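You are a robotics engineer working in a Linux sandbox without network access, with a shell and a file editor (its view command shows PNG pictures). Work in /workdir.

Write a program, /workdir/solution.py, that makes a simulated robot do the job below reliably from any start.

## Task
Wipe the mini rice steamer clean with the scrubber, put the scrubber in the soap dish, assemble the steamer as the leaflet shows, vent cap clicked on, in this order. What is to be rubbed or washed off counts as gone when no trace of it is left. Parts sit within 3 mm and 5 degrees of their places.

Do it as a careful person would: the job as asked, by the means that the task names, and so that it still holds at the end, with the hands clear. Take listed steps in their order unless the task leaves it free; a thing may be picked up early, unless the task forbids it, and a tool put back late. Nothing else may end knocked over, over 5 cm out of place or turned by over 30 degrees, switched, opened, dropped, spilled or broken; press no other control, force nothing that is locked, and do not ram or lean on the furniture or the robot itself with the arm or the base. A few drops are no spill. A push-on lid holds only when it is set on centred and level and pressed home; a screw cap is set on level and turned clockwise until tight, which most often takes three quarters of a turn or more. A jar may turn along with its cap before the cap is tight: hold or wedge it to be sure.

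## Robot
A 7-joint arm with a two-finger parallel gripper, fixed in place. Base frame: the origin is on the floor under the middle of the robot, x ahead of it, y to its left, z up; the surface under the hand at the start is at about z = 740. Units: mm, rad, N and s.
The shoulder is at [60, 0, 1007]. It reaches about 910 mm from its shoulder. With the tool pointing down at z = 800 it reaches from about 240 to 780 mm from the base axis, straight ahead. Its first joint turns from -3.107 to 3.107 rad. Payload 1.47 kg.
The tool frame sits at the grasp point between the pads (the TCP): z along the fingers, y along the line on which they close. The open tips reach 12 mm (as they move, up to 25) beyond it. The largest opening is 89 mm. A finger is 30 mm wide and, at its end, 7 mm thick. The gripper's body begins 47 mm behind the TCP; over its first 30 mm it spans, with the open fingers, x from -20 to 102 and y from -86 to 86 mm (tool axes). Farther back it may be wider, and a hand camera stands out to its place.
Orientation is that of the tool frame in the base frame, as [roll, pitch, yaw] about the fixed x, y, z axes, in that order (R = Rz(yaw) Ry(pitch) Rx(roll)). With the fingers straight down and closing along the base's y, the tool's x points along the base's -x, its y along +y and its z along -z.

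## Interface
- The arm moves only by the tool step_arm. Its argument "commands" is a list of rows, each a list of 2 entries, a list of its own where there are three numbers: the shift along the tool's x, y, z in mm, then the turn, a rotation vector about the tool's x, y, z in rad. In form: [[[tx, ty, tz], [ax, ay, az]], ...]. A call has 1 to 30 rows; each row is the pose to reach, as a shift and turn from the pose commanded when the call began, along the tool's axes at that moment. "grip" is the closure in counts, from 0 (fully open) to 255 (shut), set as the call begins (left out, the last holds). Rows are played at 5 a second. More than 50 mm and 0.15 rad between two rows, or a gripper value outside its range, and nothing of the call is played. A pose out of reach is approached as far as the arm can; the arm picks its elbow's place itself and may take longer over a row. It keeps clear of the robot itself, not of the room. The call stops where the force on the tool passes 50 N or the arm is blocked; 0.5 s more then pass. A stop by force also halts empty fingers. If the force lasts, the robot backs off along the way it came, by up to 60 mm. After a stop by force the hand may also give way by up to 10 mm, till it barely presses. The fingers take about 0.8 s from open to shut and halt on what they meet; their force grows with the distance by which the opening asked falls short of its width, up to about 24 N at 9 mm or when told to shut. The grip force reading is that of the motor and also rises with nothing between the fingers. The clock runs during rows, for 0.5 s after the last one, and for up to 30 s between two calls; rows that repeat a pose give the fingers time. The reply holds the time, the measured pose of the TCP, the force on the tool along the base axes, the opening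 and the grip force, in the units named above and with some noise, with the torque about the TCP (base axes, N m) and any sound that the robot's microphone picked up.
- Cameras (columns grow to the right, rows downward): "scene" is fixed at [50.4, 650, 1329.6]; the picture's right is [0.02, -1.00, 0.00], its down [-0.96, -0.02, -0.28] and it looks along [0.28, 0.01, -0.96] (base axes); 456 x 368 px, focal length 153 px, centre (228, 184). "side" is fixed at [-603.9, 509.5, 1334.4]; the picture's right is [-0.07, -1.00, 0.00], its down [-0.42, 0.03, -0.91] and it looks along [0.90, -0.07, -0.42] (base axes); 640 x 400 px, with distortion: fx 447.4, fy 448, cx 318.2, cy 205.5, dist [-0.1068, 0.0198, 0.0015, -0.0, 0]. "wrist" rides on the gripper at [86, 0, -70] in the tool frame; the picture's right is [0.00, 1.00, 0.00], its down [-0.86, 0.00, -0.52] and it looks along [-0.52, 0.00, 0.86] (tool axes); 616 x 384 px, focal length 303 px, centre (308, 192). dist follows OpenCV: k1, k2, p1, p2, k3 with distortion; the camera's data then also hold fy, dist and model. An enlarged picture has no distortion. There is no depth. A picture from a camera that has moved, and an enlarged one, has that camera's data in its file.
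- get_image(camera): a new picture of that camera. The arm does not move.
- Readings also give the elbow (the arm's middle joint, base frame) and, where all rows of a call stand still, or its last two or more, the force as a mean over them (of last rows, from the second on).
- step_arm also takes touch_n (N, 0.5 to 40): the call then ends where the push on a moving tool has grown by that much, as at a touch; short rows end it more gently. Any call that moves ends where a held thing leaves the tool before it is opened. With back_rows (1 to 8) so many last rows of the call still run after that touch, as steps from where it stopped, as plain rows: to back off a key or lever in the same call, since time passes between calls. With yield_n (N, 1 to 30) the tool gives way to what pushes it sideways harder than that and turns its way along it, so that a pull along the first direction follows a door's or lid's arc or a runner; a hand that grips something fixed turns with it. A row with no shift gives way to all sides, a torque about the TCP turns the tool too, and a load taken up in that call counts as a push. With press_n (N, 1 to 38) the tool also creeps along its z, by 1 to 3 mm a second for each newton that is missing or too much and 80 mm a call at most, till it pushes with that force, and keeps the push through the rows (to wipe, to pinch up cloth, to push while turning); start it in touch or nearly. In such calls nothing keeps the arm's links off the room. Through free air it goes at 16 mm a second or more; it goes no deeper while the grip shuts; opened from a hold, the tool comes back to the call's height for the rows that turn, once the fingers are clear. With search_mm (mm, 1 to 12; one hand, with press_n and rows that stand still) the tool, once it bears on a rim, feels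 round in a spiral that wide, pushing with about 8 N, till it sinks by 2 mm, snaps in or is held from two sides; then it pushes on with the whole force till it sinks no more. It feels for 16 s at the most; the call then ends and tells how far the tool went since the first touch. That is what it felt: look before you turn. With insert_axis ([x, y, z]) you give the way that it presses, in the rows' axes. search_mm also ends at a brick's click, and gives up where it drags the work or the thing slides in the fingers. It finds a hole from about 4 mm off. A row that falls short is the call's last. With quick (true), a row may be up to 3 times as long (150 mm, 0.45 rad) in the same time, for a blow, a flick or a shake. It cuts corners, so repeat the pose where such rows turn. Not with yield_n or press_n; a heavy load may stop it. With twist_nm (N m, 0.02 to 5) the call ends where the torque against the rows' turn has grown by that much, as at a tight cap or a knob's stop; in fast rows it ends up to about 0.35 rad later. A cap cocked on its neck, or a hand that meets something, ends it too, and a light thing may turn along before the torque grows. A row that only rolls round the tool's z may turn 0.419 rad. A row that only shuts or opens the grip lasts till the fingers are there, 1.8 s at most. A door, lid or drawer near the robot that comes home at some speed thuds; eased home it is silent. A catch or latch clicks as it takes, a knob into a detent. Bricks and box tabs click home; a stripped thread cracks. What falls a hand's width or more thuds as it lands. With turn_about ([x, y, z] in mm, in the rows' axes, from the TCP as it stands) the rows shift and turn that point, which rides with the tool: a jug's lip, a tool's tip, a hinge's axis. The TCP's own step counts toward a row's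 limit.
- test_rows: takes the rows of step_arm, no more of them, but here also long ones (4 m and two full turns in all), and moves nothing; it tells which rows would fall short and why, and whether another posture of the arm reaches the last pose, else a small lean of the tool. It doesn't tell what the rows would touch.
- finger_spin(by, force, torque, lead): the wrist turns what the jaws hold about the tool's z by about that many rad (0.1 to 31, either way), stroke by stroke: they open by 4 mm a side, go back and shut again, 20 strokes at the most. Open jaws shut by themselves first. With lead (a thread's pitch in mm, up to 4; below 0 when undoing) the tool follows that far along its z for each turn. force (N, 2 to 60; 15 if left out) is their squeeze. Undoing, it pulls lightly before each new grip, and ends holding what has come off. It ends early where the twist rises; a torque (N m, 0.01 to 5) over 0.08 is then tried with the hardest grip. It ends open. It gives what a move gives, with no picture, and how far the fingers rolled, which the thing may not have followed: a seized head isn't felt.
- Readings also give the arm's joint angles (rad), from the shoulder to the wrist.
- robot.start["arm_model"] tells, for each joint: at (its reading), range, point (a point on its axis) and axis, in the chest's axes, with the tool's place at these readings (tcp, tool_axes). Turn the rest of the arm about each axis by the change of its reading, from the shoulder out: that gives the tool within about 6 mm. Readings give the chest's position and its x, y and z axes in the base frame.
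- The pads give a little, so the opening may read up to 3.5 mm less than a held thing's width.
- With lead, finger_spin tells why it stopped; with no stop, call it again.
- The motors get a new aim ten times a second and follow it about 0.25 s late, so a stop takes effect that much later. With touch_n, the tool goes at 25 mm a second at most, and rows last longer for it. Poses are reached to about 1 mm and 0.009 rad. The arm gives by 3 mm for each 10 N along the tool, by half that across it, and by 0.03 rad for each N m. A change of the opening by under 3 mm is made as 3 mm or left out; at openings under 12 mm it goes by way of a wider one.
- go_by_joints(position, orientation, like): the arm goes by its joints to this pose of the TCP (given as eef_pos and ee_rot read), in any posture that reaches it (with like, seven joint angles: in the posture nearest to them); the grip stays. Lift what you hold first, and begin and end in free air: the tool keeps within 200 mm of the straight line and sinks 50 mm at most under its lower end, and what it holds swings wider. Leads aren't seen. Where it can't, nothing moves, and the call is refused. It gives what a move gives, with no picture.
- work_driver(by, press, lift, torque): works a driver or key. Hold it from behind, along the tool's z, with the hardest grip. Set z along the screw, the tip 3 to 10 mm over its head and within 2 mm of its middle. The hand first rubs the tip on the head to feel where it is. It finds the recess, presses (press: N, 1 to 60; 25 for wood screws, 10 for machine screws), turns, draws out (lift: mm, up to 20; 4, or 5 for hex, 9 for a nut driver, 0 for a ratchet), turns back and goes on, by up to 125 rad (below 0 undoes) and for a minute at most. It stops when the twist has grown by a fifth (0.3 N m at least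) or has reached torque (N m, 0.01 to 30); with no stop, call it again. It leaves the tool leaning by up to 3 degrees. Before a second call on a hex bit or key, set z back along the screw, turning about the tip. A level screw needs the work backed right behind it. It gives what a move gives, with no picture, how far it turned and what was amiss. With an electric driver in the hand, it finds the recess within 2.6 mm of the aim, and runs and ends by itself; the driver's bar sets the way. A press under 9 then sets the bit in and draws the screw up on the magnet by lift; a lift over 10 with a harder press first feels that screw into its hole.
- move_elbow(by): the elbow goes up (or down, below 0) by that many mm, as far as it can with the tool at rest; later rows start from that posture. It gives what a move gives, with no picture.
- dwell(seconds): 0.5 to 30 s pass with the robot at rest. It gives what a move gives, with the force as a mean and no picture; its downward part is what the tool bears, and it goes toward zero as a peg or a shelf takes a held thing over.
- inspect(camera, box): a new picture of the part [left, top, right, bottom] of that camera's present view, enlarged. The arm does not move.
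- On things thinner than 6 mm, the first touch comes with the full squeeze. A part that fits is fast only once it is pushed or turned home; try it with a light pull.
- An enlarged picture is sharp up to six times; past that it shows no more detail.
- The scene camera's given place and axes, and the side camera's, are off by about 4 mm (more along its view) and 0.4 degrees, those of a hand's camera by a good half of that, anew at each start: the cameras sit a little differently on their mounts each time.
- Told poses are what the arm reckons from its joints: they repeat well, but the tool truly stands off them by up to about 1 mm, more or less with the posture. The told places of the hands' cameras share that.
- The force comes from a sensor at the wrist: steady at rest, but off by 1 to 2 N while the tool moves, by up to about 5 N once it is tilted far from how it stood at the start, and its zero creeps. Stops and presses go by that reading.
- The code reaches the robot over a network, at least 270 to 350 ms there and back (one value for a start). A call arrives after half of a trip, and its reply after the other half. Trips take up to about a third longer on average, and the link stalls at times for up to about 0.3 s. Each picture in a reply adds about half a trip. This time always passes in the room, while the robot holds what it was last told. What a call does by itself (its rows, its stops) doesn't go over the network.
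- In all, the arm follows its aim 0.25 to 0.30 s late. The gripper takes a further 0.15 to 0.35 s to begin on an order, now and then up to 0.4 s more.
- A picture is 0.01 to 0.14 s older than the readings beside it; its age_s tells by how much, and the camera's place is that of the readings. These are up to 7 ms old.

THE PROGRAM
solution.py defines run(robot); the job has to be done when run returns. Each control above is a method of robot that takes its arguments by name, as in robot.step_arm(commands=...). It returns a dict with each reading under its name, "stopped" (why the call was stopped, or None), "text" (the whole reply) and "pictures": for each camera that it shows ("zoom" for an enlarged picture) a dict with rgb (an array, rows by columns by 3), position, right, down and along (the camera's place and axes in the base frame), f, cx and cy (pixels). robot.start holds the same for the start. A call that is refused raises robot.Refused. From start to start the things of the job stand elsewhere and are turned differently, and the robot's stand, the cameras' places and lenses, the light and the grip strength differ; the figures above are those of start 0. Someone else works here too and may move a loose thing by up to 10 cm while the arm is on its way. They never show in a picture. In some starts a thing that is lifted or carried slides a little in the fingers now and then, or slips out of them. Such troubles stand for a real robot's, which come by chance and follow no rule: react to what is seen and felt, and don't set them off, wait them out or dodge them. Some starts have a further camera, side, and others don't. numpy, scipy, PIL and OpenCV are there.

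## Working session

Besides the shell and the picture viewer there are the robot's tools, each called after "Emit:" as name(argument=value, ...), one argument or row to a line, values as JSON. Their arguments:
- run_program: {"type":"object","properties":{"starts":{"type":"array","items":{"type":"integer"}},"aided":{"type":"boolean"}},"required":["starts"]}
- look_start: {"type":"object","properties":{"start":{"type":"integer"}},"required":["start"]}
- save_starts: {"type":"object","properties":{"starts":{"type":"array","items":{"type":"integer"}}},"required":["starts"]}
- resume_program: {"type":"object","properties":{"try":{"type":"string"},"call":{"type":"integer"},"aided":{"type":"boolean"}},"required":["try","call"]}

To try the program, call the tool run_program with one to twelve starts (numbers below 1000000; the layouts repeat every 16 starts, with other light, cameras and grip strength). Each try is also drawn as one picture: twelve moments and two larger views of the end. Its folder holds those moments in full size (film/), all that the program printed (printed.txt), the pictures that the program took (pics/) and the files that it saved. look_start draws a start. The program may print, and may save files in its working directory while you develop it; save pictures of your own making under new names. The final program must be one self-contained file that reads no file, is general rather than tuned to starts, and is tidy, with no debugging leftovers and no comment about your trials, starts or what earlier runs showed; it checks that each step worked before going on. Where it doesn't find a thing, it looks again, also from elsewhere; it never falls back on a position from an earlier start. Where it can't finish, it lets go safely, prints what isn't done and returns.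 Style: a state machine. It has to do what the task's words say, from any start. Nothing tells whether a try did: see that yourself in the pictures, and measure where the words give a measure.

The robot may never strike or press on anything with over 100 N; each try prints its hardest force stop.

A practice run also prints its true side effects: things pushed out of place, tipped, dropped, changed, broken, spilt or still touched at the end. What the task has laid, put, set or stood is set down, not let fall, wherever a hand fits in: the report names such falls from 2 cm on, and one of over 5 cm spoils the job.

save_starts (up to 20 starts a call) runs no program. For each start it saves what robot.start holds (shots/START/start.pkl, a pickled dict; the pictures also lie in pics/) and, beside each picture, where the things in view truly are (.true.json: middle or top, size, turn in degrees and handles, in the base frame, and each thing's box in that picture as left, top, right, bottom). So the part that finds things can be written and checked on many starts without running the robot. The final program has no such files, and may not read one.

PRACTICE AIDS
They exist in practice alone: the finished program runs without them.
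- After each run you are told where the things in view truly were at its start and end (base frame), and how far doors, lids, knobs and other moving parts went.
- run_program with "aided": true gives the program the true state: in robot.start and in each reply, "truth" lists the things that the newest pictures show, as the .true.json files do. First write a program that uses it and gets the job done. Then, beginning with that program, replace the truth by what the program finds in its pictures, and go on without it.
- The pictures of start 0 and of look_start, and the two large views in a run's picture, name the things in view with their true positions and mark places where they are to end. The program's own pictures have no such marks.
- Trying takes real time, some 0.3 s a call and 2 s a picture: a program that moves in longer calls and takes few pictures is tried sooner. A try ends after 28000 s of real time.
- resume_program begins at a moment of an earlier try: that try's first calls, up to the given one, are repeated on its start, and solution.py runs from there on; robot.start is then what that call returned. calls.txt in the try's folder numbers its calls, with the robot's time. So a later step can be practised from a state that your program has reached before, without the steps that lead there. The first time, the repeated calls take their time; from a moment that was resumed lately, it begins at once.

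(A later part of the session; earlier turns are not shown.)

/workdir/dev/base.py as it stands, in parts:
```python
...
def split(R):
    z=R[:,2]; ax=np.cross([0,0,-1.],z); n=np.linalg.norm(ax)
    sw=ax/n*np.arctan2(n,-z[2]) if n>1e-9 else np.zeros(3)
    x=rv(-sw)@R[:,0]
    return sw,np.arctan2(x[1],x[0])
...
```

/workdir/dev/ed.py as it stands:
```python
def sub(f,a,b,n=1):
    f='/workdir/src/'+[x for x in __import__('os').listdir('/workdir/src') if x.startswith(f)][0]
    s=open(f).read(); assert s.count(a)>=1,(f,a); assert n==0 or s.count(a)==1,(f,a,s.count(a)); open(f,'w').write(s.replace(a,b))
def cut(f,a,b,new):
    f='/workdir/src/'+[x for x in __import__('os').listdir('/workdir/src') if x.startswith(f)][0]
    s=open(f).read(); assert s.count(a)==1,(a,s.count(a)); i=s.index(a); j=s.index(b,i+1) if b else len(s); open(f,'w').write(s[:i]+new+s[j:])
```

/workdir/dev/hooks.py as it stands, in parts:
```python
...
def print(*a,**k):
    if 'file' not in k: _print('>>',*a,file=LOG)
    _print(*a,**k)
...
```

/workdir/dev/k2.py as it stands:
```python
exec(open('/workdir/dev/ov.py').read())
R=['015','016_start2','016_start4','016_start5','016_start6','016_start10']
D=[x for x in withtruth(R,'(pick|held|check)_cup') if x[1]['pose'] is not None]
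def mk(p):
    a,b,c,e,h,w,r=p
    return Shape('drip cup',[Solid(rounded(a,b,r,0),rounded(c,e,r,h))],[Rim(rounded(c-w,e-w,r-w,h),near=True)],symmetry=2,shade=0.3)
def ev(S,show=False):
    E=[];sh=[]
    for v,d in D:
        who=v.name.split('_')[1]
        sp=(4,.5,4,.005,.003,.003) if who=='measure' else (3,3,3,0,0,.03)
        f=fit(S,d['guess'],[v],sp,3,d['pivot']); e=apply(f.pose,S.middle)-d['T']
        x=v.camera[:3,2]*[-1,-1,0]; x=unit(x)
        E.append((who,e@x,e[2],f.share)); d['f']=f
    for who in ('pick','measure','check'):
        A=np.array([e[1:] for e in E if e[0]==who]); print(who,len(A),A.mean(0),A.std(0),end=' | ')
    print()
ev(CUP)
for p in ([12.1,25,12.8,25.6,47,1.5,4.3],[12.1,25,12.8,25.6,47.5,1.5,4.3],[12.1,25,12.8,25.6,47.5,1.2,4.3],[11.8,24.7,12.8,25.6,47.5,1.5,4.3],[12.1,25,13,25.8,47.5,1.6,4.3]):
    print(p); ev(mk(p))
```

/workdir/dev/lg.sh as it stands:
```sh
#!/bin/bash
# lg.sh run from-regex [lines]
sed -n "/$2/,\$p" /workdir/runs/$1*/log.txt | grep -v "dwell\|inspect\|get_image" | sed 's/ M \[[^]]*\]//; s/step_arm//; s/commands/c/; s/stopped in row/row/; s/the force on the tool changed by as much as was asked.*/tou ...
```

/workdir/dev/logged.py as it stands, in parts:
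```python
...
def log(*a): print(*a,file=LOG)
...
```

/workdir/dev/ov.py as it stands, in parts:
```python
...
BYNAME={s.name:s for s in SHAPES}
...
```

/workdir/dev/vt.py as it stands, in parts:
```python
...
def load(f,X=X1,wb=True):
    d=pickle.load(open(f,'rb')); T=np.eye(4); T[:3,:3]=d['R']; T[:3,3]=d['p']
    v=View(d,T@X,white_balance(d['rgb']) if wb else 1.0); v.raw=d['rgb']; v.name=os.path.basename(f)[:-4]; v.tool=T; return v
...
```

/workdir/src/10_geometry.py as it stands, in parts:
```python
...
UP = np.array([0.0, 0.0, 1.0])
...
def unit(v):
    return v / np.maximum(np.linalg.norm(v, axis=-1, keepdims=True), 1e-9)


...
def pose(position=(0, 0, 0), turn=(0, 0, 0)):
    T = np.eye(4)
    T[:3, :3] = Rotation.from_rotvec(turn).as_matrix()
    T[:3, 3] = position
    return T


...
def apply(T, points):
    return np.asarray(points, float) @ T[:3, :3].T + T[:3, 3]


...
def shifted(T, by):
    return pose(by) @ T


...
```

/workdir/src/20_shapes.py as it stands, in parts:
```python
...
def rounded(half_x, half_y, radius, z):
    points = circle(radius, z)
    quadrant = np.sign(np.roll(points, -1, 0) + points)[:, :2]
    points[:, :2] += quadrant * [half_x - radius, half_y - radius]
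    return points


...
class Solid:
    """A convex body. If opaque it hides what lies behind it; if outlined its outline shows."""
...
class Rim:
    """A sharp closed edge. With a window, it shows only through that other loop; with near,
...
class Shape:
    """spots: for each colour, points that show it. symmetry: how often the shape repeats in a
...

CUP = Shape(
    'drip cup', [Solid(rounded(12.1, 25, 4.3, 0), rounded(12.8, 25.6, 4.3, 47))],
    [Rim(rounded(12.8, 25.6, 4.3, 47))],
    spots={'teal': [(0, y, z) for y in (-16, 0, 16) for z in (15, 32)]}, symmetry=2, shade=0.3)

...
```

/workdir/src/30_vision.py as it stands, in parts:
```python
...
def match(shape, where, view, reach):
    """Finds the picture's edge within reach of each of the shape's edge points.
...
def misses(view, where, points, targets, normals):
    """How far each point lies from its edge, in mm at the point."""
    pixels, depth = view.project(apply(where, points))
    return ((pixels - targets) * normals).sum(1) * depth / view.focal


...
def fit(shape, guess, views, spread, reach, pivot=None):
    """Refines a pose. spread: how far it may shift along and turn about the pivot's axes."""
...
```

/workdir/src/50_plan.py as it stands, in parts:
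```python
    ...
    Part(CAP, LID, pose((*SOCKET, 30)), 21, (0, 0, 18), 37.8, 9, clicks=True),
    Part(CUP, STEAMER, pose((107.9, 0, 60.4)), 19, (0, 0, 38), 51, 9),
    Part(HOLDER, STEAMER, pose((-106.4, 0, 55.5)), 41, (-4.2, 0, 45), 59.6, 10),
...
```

View /workdir/v/a.png

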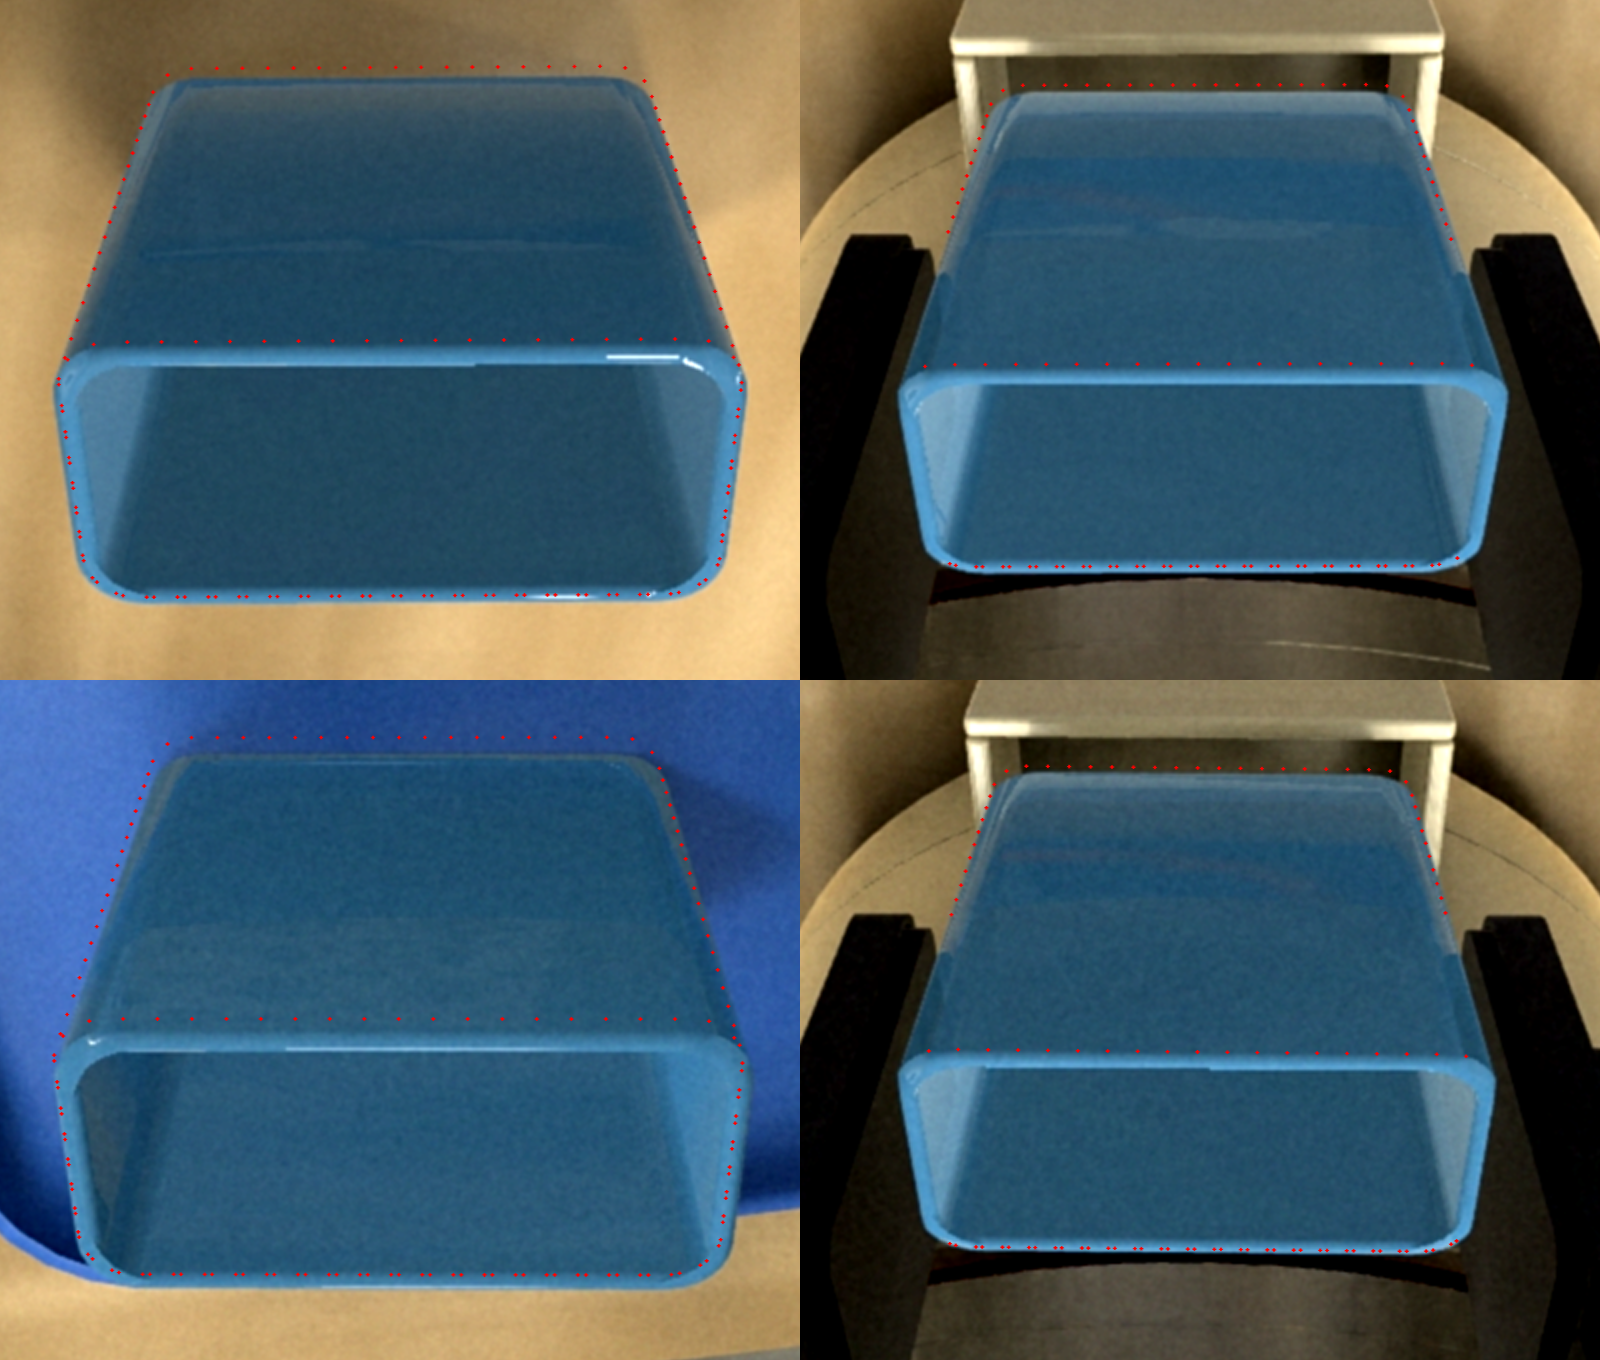

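```bash
cd /workdir; cat >> dev/ov.py <<'EOF'
def tune(mk,p,D,steps,centre,iters=3,sig=.5):
    "coordinate descent: edge agreement plus closeness to the truth"
    def one(S,v,d):
        g=shifted(d['pose'],d['T']-apply(d['pose'],centre)) if 'start' not in d else d['start']
        f=fit(S,g,[v],(1,1,1,.01,.01,.02),1.5); m=match(S,f.pose,v,1.0)
        r=np.abs(misses(v,f.pose,*m[:3])); r[~m[3]]=1
        e=apply(f.pose,centre)-d['T']; d['e']=e
        return np.mean(r**2/(r**2+.25**2))*10+np.minimum(((e/sig)**2).sum(),9)*.25
    def cost(p):
        S=mk(p); return np.mean([one(S,v,d) for v,d in D])
    p=np.array(p,float); steps=np.array(steps,float); c=cost(p); print('start',c)
    for it in range(iters):
        for i in np.flatnonzero(steps):
            for s in (1,-1):
                moved=False
                while True:
                    q=p.copy(); q[i]+=s*steps[i]; c2=cost(q)
                    if c2<c-1e-3: p,c,moved=q,c2,True
                    else: break
                if moved: break
        print(p,round(c,3),flush=True); steps*=.6
    return p
EOF
cat > dev/k4.py <<'EOF'
exec(open('/workdir/dev/k2.py').read().split('ev(CUP)')[0])
def mk(p):
    a,b,z,c,e,h,w,w2,r=p
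    return Shape('drip cup',[Solid(rounded(a,b,r,z),rounded(c,e,r,h))],[Rim(rounded(c-w,e-w,r-w,h),bright=-1,near=True),Rim(rounded(c-w2,e-w2,r,h),bright=1,near=True)],symmetry=2,shade=0.3)
D[:]=[x for x in D if np.linalg.norm(apply(x[1]['pose'],CUP.middle)-x[1]['T'])<4]
S=[x for x in D if x[0].name.split('_')[1]!='measure']+[x for x in D if x[0].name.split('_')[1]=='measure'][::3]
p=tune(mk,[12.5,25.4,1,12.9,25.8,47.8,1.7,0.1,4.3],S,[.3,.3,.4,.2,.2,.3,.2,.2,.5],UP*24)
def fin(p):
    s=mk(p); s.middle=UP*24; return s
ev(fin(p))
EOF
time OMP_NUM_THREADS=1 python dev/k4.py; grep -h "steamer" runs/016_start10/log.txt | grep FIT | sed 's/FIT \([0-9]*\).* T /\1 /' | uniq -f1 | cut -c1-60
```

```text
start 4.390288170079899
[11.3 25.1  1.  12.9 25.8 47.8  1.7  0.1  4.3] 2.183
[11.3 25.1  1.  12.9 25.8 47.8  1.7  0.1  4.3] 2.183
[11.3  25.1   1.   12.9  25.8  47.8   1.7   0.1   4.48] 2.17
pick 22 [0.17 0.21 0.88] [0.41 0.4  0.06] | measure 28 [0.01 0.09 0.91] [0.46 0.45 0.12] | check 7 [-0.06  0.05  0.96] [0.21 0.32 0.07] | 
001 [339.0, 454.0, 812.0] y44.0 t0 z[740.0, 884.0]
real	1m40.779s
user	1m40.592s
sys	0m0.098s
```

```bash
cd /workdir; cat > /tmp/e.py <<'EOF'
exec(open('/workdir/dev/ed.py').read())
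cut('20',"CUP = Shape(","    spots={'teal'","""CUP = Shape(
    'drip cup', [Solid(rounded(11.3, 25.1, 4.4, 0), rounded(12.9, 25.8, 4.4, 47.8))],
    [Rim(rounded(11.2, 24.1, 2.7, 47.8), -1, near=True), Rim(rounded(12.8, 25.7, 4.4, 47.8), 1, near=True)],
""")
sub('20',"rounded(11.3, 25.1, 4.4, 0)","rounded(11.3, 25.1, 4.4, 1), rounded(10, 23, 4.4, 0)")
sub('50',"pose((107.9, 0, 60.4)), 19, (0, 0, 38), 51, 9","pose((107.9, 0, 59.2)), 20, (0, 0, 38), 51.6, 9")
EOF
python /tmp/e.py; cat > dev/k5.py <<'EOF'
exec(open('/workdir/dev/ov.py').read())
import collections
R=sys.argv[1:]; A=collections.defaultdict(list)
OFF={'lid':(0,6.6,31.7),'steamer':(3,1.5,71.8)}
for run in R:
  for dname in sorted(glob.glob(f'/workdir/runs/{run}*')):
    for l in open(dname+'/log.txt'):
        m=re.match(r'FIT (\S+) (\S+) .* T \[(.*?)\] y(\S+) t(\S+) z(.*)',l)
        if not m or float(m[2])<.6: continue
        d=pickle.load(open(f'{dname}/ov/{m[1]}.pkl','rb')); s=BYNAME[d['shape']]
        c=OFF.get(s.name,(s.points.min(0)+s.points.max(0))/2)
        e=apply(d['pose'],c)-np.array(m[3].split(','),float); x=unit(d['cam'][:3,1]*[-1,-1,0]); y=np.cross(UP,x)
        if np.linalg.norm(e[:2])<8: A[s.name,m[1].split('_')[-2]].append((e@x,e@y,e[2],float(m[2])))
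for k in sorted(A): a=np.array(A[k]); print('%-26s %3d'%(' '.join(k),len(a)),a.mean(0),a.std(0)[:3],np.abs(a).max(0)[:3])
EOF
python dev/k5.py 015 016_start2 016_start4 016_start5 016_start6 016_start10
```

```text
basket check                 7 [-0.18  0.01  0.45  0.98] [0.33 0.51 0.18] [0.52 1.17 0.67]
basket held                 14 [-0.05  0.03 -0.2   0.97] [0.36 0.48 0.38] [0.71 0.93 0.96]
basket pick                 22 [-0.1   0.01  0.67  0.93] [0.5  0.43 0.22] [0.94 0.62 1.19]
drip cup check               7 [ 0.66 -0.06  1.37  0.97] [0.38 0.42 0.3 ] [1.5 0.7 1.7]
drip cup held               28 [-1.48 -0.14 -0.28  0.93] [0.66 0.31 0.6 ] [2.56 0.67 1.5 ]
drip cup pick               22 [-0.03  0.02  0.79  0.87] [0.55 0.4  0.38] [1.23 0.76 1.44]
lid base                    28 [-0.15  0.21  0.    0.84] [0.4  0.47 0.27] [0.81 1.35 0.63]
lid check                    7 [-0.59  0.    0.13  0.94] [0.44 0.23 0.27] [1.36 0.42 0.62]
lid held                    15 [-0.38 -0.29  0.14  0.9 ] [0.31 0.29 0.28] [1.27 0.73 0.62]
lid pick                    24 [-0.09 -0.14  0.09  0.94] [0.25 0.49 0.27] [0.52 0.93 0.6 ]
paddle check                10 [-0.6  -0.4   0.1   0.94] [1.52 0.33 0.93] [3.25 0.9  1.56]
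paddle held                 38 [ 0.08 -0.14  0.34  0.89] [1.09 0.51 1.12] [2.36 1.15 3.2 ]
paddle pick                 93 [0.18 0.09 1.05 0.95] [0.7  0.38 0.82] [2.15 1.   3.33]
paddle holder base          22 [-0.17 -0.25  0.73  0.96] [0.32 0.29 0.18] [0.79 0.76 1.11]
paddle holder check          7 [-0.03  0.05  0.36  0.98] [0.52 0.23 0.19] [1.1  0.35 0.74]
paddle holder held          24 [-0.32 -0.24 -0.09  0.83] [0.63 0.32 0.35] [2.15 1.07 0.84]
paddle holder pick          21 [-0.04 -0.4   0.52  1.  ] [0.49 0.25 0.22] [1.03 0.83 1.07]
pot base                    14 [-0.15  0.09  0.68  1.  ] [0.31 0.46 0.25] [0.69 0.84 1.14]
pot check                    7 [-0.22  0.16  0.59  0.97] [0.27 0.48 0.27] [0.61 0.96 1.11]
pot held                    14 [-0.15  0.29  0.11  0.98] [0.35 0.52 0.41] [0.86 1.17 0.77]
pot pick                    24 [0.15 0.24 0.76 0.99] [0.43 0.39 0.34] [0.86 1.   1.52]
scrubber check               7 [ 0.76 -0.04  1.1   0.99] [0.48 0.27 0.33] [1.82 0.56 1.6 ]
scrubber held               33 [-0.28 -0.13 -0.08  0.88] [0.76 0.32 0.67] [2.48 0.72 2.28]
scrubber pick               21 [0.56 0.27 0.66 0.97] [0.42 0.27 0.46] [1.44 0.88 1.38]
sealing ring check           7 [-0.23  0.01  0.15  0.98] [0.2  0.3  0.27] [0.58 0.57 0.64]
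sealing ring held           16 [-0.08  0.17  0.04  0.91] [0.38 0.58 2.09] [0.79 1.33 8.03]
sealing ring pick           21 [-0.2  -0.18  0.3   0.98] [0.53 0.49 0.41] [1.01 1.   0.94]
soap dish base              14 [ 0.2  -0.06  4.11  0.91] [0.39 0.3  0.94] [0.86 0.59 6.11]
steamer base                91 [0.34 0.22 0.82 0.93] [0.57 0.78 0.24] [1.73 1.66 1.33]
steamer calibrate            7 [0.75 0.02 0.73 0.94] [0.34 0.55 0.18] [1.02 1.   1.  ]
valve check                  7 [-0.03  0.05  0.43  1.  ] [0.32 0.37 0.46] [0.42 0.65 0.99]
valve held                  14 [-0.02  0.03  0.04  1.  ] [0.51 0.35 0.54] [1.   0.71 1.3 ]
valve pick                  21 [0.05 0.22 0.39 1.  ] [0.27 0.6  0.36] [0.63 1.57 0.93]
vent cap check               7 [ 0.14  0.02 -0.18  0.99] [0.44 0.42 0.26] [0.75 0.77 0.49]
vent cap held               17 [-0.12  0.22 -0.13  0.92] [0.39 0.39 0.42] [0.76 0.84 0.96]
vent cap pick               21 [-0.14  0.21  0.52  0.94] [0.28 0.48 0.29] [0.79 0.74 1.01]
```

```bash
cd /workdir; dev/lg.sh 016_start10 '== pick paddle call 372' 42 200;  grep -n "paddle" runs/016_start4/log.txt | grep "##\|FIT.*\(check\|held\)_paddle" | cut -c1-170 | head -24
```

```text
== pick paddle call 372
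 373 653s {c: 4, grip: 147} [257.3, 373.2, 907.4] F [-0.5, 0.7, 0.1] gap 37.6 
 374 654s {c: 5} [257.9, 372.9, 993.7] F [0.3, 0.3, 0.5] gap 37.6 
 375 661s {c: 30} [598.4, 227.0, 993.2] F [0.2, 0.8, 0.7] gap 37.6 
 376 663s {c: 5} [645.8, 172.0, 992.9] F [-0.4, 0.1, 0.6] gap 37.6 
 377 665s go_by_joints {} [646.4, 171.8, 993.7] F [0.3, 0.5, 0.6] gap 37.6 q [ 0.29 0.49 -0. 1.3 0. 1.35 -0.5 ] 
 378 667s {c: 5} [684.7, 183.3, 870.9] F [0.1, 0.3, 0.3] gap 37.6 
FIT 096_pick_paddle 0.89 n98 [670. 169.6 751.2] y45.1 t90.0 d [-0.2 0.9 0.4] [-0. 0. 0.] T [670.0, 169.0, 750.0] y84.0 t90 z[744.0, 757.0]
 381 670s {c: 3} [684.7, 185.1, 792.3] F [0.1, 0.2, 0.9] gap 37.6 
FIT 097_pick_paddle 0.95 n87 [670. 169.2 750.5] y45.0 t90.0 d [-0. -0.4 -0.7] [-0. -0. -0.1] T [670.0, 169.0, 750.0] y84.0 t90 z[744.0, 757.0]
FIT 098_pick_paddle 0.91 n186 [669.8 169.2 750.4] y45.1 t90.0 d [-0.2 -0.1 -0.1] [-0. 0. 0.1] T [670.0, 169.0, 750.0] y84.0 t90 z[744.0, 757.0]
 384 673s {c: 1} [684.5, 183.3, 792.5] F [0.3, 0.3, 0.5] gap 37.6 
 386 676s {c: 6, touch_n: 5} [684.0, 183.9, 769.9] F [0.4, 0.2, 0.7] gap 37.6 
 387 679s {c: 4, grip: 255} [684.0, 183.8, 770.2] F [0.4, 0.2, 1.0] gap 18.0 
 388 680s {c: 4} [684.3, 183.8, 800.6] F [0.0, 0.5, 0.2] gap 18.0 
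 389 683s {c: 10} [683.5, 184.5, 994.5] F [0.2, 0.5, 0.3] gap 18.0 
 390 684s {c: 2} [644.8, 172.2, 994.9] F [0.5, 0.7, 0.4] gap 18.0 
== regrip paddle call 390
 391 690s {c: 21} [141.5, 603.8, 994.6] F [-0.1, 0.9, 0.0] gap 18.0 
 392 692s {c: 7} [154.2, 684.8, 829.5] F [-0.3, 0.4, 0.5] gap 18.0 
FIT 099_measure_held_paddle 0.82 n34 [137.3 695.1 812.1] y83.8 t90.1 d [ 0.3 -0.3 -1.8] [ 0. 0. -0.1] T [137.0, 695.0, 810.0] y63.0 t90 z[804.0, 817.0]
FIT 100_measure_held_paddle 0.88 n34 [137.4 695.1 809.7] y-25.1 t87.6 d [ 0.4 -0.4 0.6] [-0. 2.5 -0. ] T [137.0, 695.0, 810.0] y63.0 t90 z[804.0, 817.0]
 395 696s {c: 2} [153.8, 684.8, 778.1] F [0.2, 0.5, 0.2] gap 18.0 
 396 697s {c: 6, touch_n: 3} [153.9, 685.0, 770.2] F [0.4, 0.8, 1.0] gap 18.0 q [ 1.4 1.03 0.06 1.04 -0.06 1.08 1.98] STOP row 5: touch
 397 699s {c: 4, grip: 170} [153.9, 685.0, 770.2] F [0.5, 0.9, 0.6] gap 29.6 
== pick paddle call 397
 398 702s {c: 4, grip: 147} [153.9, 685.0, 770.2] F [0.2, 0.7, 0.5] gap 37.6 
 399 704s {c: 9} [153.5, 684.4, 943.4] F [0.2, 0.5, 0.8] gap 37.6 
 400 706s {c: 4} [142.9, 604.8, 992.9] F [0.2, 0.9, 0.8] gap 37.6 
 401 713s {c: 30} [145.3, 604.2, 996.4] F [0.3, -0.1, 1.8] gap 37.6 
 402 716s {c: 13} [146.9, 602.1, 997.3] F [-0.7, -0.5, 2.2] gap 37.6 
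 403 718s {c: 5} [159.0, 682.5, 876.0] F [-0.8, 0.0, 2.4] gap 37.6 
FIT 101_pick_paddle 0.96 n93 [136.2 694.5 750.6] y-29.8 t90.0 d [ 0.2 -0.4 0.5] [ 0. -0. 0.2] T [136.0, 695.0, 750.0] y8.0 t90 z[744.0, 757.0]
 406 721s {c: 3} [158.6, 682.0, 796.3] F [-1.2, 0.4, 2.0] gap 37.6 
FIT 102_pick_paddle 0.98 n84 [136.5 694.7 750.6] y-29.7 t90.0 d [0.3 0.2 0. ] [-0. -0. 0.] T [136.0, 695.0, 750.0] y8.0 t90 z[744.0, 757.0]
FIT 103_pick_paddle 0.98 n177 [136.3 694.6 750.4] y-29.8 t90.0 d [-0.2 -0. -0.2] [-0. -0. -0.] T [136.0, 695.0, 750.0] y8.0 t90 z[744.0, 757.0]
 409 725s {c: 6, touch_n: 5} [157.9, 689.1, 789.3] F [-0.9, -0.2, 1.9] gap 37.6 the forearm leant on something, up to 27 N
!! Trouble(the paddle is in the way of the fingers)
>> pick (paddle): the paddle is in the way of the fingers
== recover paddle call 409
 410 727s {c: 4, grip: 147} [157.9, 689.1, 789.2] F [-1.1, 0.0, 2.3] gap 37.6 the forearm leant on something, up to 27 N
 411 730s {c: 11} [157.9, 682.0, 983.2] F [-1.1, -0.2, 1.8] gap 37.6 the forearm leant on something, up to 26 N
501:## paddle holder short by -0.4
508:## paddle holder away 0.4 [-106.6    0.2   55.2] [ 0.1 -0.1  0.2] 0.98
536:FIT 090_measure_held_paddle 0.83 n35 [571.9  81.7 812. ] y-15.5 t90.0 d [ 0.4  0.5 -1.8] [-0.  -0.   0.1] T [571.0, 81.0, 810.0] y4.0 t90 z[803.0, 817.0]
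537:FIT 091_measure_held_paddle 0.85 n34 [571.9  81.7 809.9] y90.0 t87.9 d [0.  0.5 0.3] [-0.   2.1  0. ] T [571.0, 81.0, 810.0] y4.0 t90 z[803.0, 817.0]
571:FIT 096_measure_held_paddle 0.87 n54 [340.1 527.2 955.8] y-46.4 t0.0 d [-0.4 -0.2  0.4] [-0. -0.  0.] T [340.0, 527.0, 955.0] y-47.0 t0 z[875.0, 1035.0]
575:FIT 097_measure_held_paddle 0.81 n54 [340.3 528.3 937.7] y-45.8 t0.0 d [ 0.2 -0.  -0.4] [-0. -0.  0.] T [340.0, 528.0, 937.0] y-46.0 t0 z[857.0, 1017.0]
576:FIT 098_measure_held_paddle 0.91 n57 [339.6 528.9 935.6] y-45.9 t2.4 d [ 2.1 -0.1  0.8] [ 0.1 -2.3 -0. ] T [340.0, 528.0, 937.0] y-46.0 t0 z[857.0, 1017.0]
580:## paddle short by 1.6
586:FIT 100_check_paddle 0.97 n65 [338.5 530.1 880.2] y-45.9 t2.5 d [-1.9  2.3  1.1] [-1.8 -1.8  0.2] T [338.0, 530.0, 880.0] y-46.0 t3 z[800.0, 960.0]
587:## paddle away 3.2 [-3.7  0.3  4.2] [-0.  -2.5  0.2] 0.97
618:FIT 105_measure_held_paddle 0.95 n61 [341.9 526.4 954.5] y-46.1 t0.2 d [-1.3  0.1  1.9] [ 0.2 -0.1  0. ] T [341.0, 527.0, 955.0] y-46.0 t0 z[875.0, 1035.0]
622:FIT 106_measure_held_paddle 0.98 n60 [340.  528.1 937.1] y-46.1 t0.2 d [ 0.2  0.1 -0.3] [ 0.1 -0.1 -0. ] T [340.0, 528.0, 937.0] y-46.0 t0 z[857.0, 1017.0]
626:## paddle short by 1.0
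632:FIT 108_check_paddle 0.97 n66 [342.4 526.  881.7] y-46.3 t2.1 d [ 2.  -1.7  2.7] [ 1.5  1.5 -0.2] T [343.0, 525.0, 880.0] y-46.0 t3 z[800.0, 960.0]
633:## paddle away 3.8 [-4.6  0.2  5.7] [-0.1  2.1 -0.2] 0.97
665:FIT 113_measure_held_paddle 0.92 n59 [341.5 527.9 954.9] y-46.0 t0.5 d [-0.3  0.2  1.6] [ 0.   0.1 -0. ] T [342.0, 527.0, 954.0] y-45.0 t1 z[874.0, 1034.0]
669:FIT 114_measure_held_paddle 0.93 n58 [340.9 527.5 937.2] y-46.0 t0.2 d [-0.1  0.  -0. ] [ 0.   0.1 -0. ] T [342.0, 527.0, 936.0] y-45.0 t1 z[856.0, 1016.0]
673:## paddle short by 2.0
679:FIT 116_check_paddle 0.94 n66 [341.9 525.9 881.2] y-46.1 t1.3 d [ 1.5 -1.7  2.1] [0.9 0.9 0. ] T [342.0, 525.0, 880.0] y-46.0 t2 z[800.0, 960.0]
680:## paddle away 3.1 [-3.8 -0.2  5.1] [-0.1  1.3  0. ] 0.94
708:FIT 121_measure_held_paddle 0.90 n59 [339.9 527.2 955.6] y-45.8 t0.3 d [ 0.4 -0.5  1.5] [ 0.1  0.1 -0. ] T [341.0, 526.0, 955.0] y-46.0 t1 z[874.0, 1035.0]
712:FIT 122_measure_held_paddle 0.90 n59 [340.5 528.4 936.9] y-46.3 t0.6 d [-0.1 -0.1  0. ] [-0.   0.1 -0. ] T [341.0, 527.0, 936.0] y-46.0 t1 z[856.0, 1016.0]
720:## paddle short by 1.8
726:FIT 124_check_paddle 0.94 n66 [342.  526.  881.2] y-46.2 t1.6 d [ 1.8 -1.9  2.3] [ 1.1  1.2 -0.2] T [342.0, 525.0, 880.0] y-46.0 t3 z[800.0, 960.0]
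```

```bash
cd /workdir; grep -h "leant\|elbow.*on some" runs/01[456]*/log.txt | sed 's/.*gf//' | sort | uniq -c | sort -rn | head -5; grep -l leant runs/01*/log.txt; grep -h "check_paddle" runs/01[56]*/log.txt | cut -c1-170 | tail -6;  python - <<'EOF'
import pickle,numpy as np
s=pickle.load(open('/workdir/shots/10/start.pkl','rb')); m=s['arm_model']
for k,v in m.items(): print(k,np.round(v,2).tolist() if not isinstance(v,str) else v)
print(s['elbow'],s['chest position'])
EOF
grep -n "^ *40[3-9] \|^ *41[01] " runs/016_start10/calls.txt | cut -c1-200 | head -3; ls runs/016_start10/film
```

```text
      5  0.1   the forearm leant on something, up to 19 N
      5  0.1   the forearm leant on something, up to 18 N
      4  0.0   the forearm leant on something, up to 20 N
      4  0.0   the forearm leant on something, up to 19 N
      3  0.1   the forearm leant on something, up to 20 N
runs/016_start10/log.txt
FIT 108_check_paddle 0.97 n66 [342.4 526.  881.7] y-46.3 t2.1 d [ 2.  -1.7  2.7] [ 1.5  1.5 -0.2] T [343.0, 525.0, 880.0] y-46.0 t3 z[800.0, 960.0]
FIT 116_check_paddle 0.94 n66 [341.9 525.9 881.2] y-46.1 t1.3 d [ 1.5 -1.7  2.1] [0.9 0.9 0. ] T [342.0, 525.0, 880.0] y-46.0 t2 z[800.0, 960.0]
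FIT 124_check_paddle 0.94 n66 [342.  526.  881.2] y-46.2 t1.6 d [ 1.8 -1.9  2.3] [ 1.1  1.2 -0.2] T [342.0, 525.0, 880.0] y-46.0 t3 z[800.0, 960.0]
FIT 132_check_paddle 0.95 n66 [340.1 527.8 880.7] y-46.0 t0.7 d [-0.1 -0.1  1.7] [-0.5 -0.5  0. ] T [340.0, 527.0, 880.0] y-46.0 t0 z[800.0, 960.0]
FIT 118_check_paddle 0.95 n60 [454.8  30.1 879.6] y-92.7 t2.4 d [-0.1  1.1  0.2] [-2.4 -0.  -0.2] T [454.0, 32.0, 880.0] y87.0 t3 z[800.0, 960.0]
FIT 101_check_paddle 0.95 n65 [466.5  77.6 880.5] y-87.3 t1.0 d [ 0.  -0.2  1.2] [-1.  -0.2  0. ] T [466.0, 77.0, 880.0] y-87.0 t0 z[800.0, 960.0]
at [1.2, -0.18, 0.01, 1.65, 0.0, 1.67, -1.93]
range [[-3.05, 3.05], [-2.02, 2.06], [-3.05, 3.05], [-0.05, 3.16], [-3.05, 3.05], [-1.66, 3.11], [-3.05, 3.05]]
point [[60.0, 0.0, 0.0], [60.0, 0.0, 0.0], [41.5, -47.9, 288.5], [59.7, 0.5, 297.7], [176.6, 312.1, 409.6], [176.6, 312.1, 409.6], [203.4, 383.2, 312.6]]
axis [[0.0, 0.0, 1.0], [-0.93, 0.36, 0.0], [-0.06, -0.16, 0.98], [-0.94, 0.35, -0.0], [0.35, 0.93, 0.1], [-0.94, 0.35, -0.0], [0.0, -0.0, -1.0]]
403:403 718.0 s step_arm
404:404 719.3 s dwell
405:405 719.6 s inspect
00_0s.png
01_41s.png
02_95s.png
03_122s.png
04_180s.png
05_255s.png
06_354s.png
07_490s.png
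08_670s.png
09_787s.png
10_920s.png
11_1064s.pngTraceback (most recent call last):
  File "<stdin>", line 3, in <module>
    return _wrapfunc(a, 'round', decimals=decimals, out=out)
    return _wrapit(obj, method, *args, **kwds)
    result = getattr(arr, method)(*args, **kwds)
numpy._core._exceptions._UFuncOutputCastingError: Cannot cast ufunc 'multiply' output from dtype('float64') to dtype('bool') with casting rule 'same_kind'
```

```bash
cd /workdir && ls && wc -l src/* dev/*.py && cat mk.sh
```

```text
__pycache__
dev
log.txt
mk.sh
pics
runs
shots
solution.py
src
start0
v
   115 src/10_geometry.py
   236 src/20_shapes.py
   332 src/30_vision.py
   227 src/40_arm.py
   187 src/50_plan.py
   455 src/60_job.py
    66 dev/base.py
    24 dev/c1.py
    15 dev/c2.py
    24 dev/dg.py
    42 dev/e1.py
    34 dev/e2.py
    31 dev/e3.py
    43 dev/e4.py
     6 dev/ed.py
    87 dev/hooks.py
    15 dev/k1.py
    20 dev/k2.py
    12 dev/k3.py
    10 dev/k4.py
    14 dev/k5.py
    41 dev/kin.py
    19 dev/logged.py
    20 dev/m1.py
     9 dev/m2.py
    12 dev/m3.py
    57 dev/m4.py
    25 dev/m5.py
    12 dev/m6.py
    56 dev/m7.py
    71 dev/meas.py
    17 dev/mont.py
    43 dev/ov.py
    13 dev/p1.py
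    23 dev/vt.py
  2413 total
#!/bin/bash
cd /workdir
if [ "$1" = final ]; then cat src/*.py | grep -v "^ *debug" > solution.py; else cat src/*.py dev/logged.py dev/hooks.py $@ > solution.py; fi
python -m py_compile solution.py && python -m pyflakes solution.py 2>/dev/null | grep -v -i "redefin\|imported but" ; true
```

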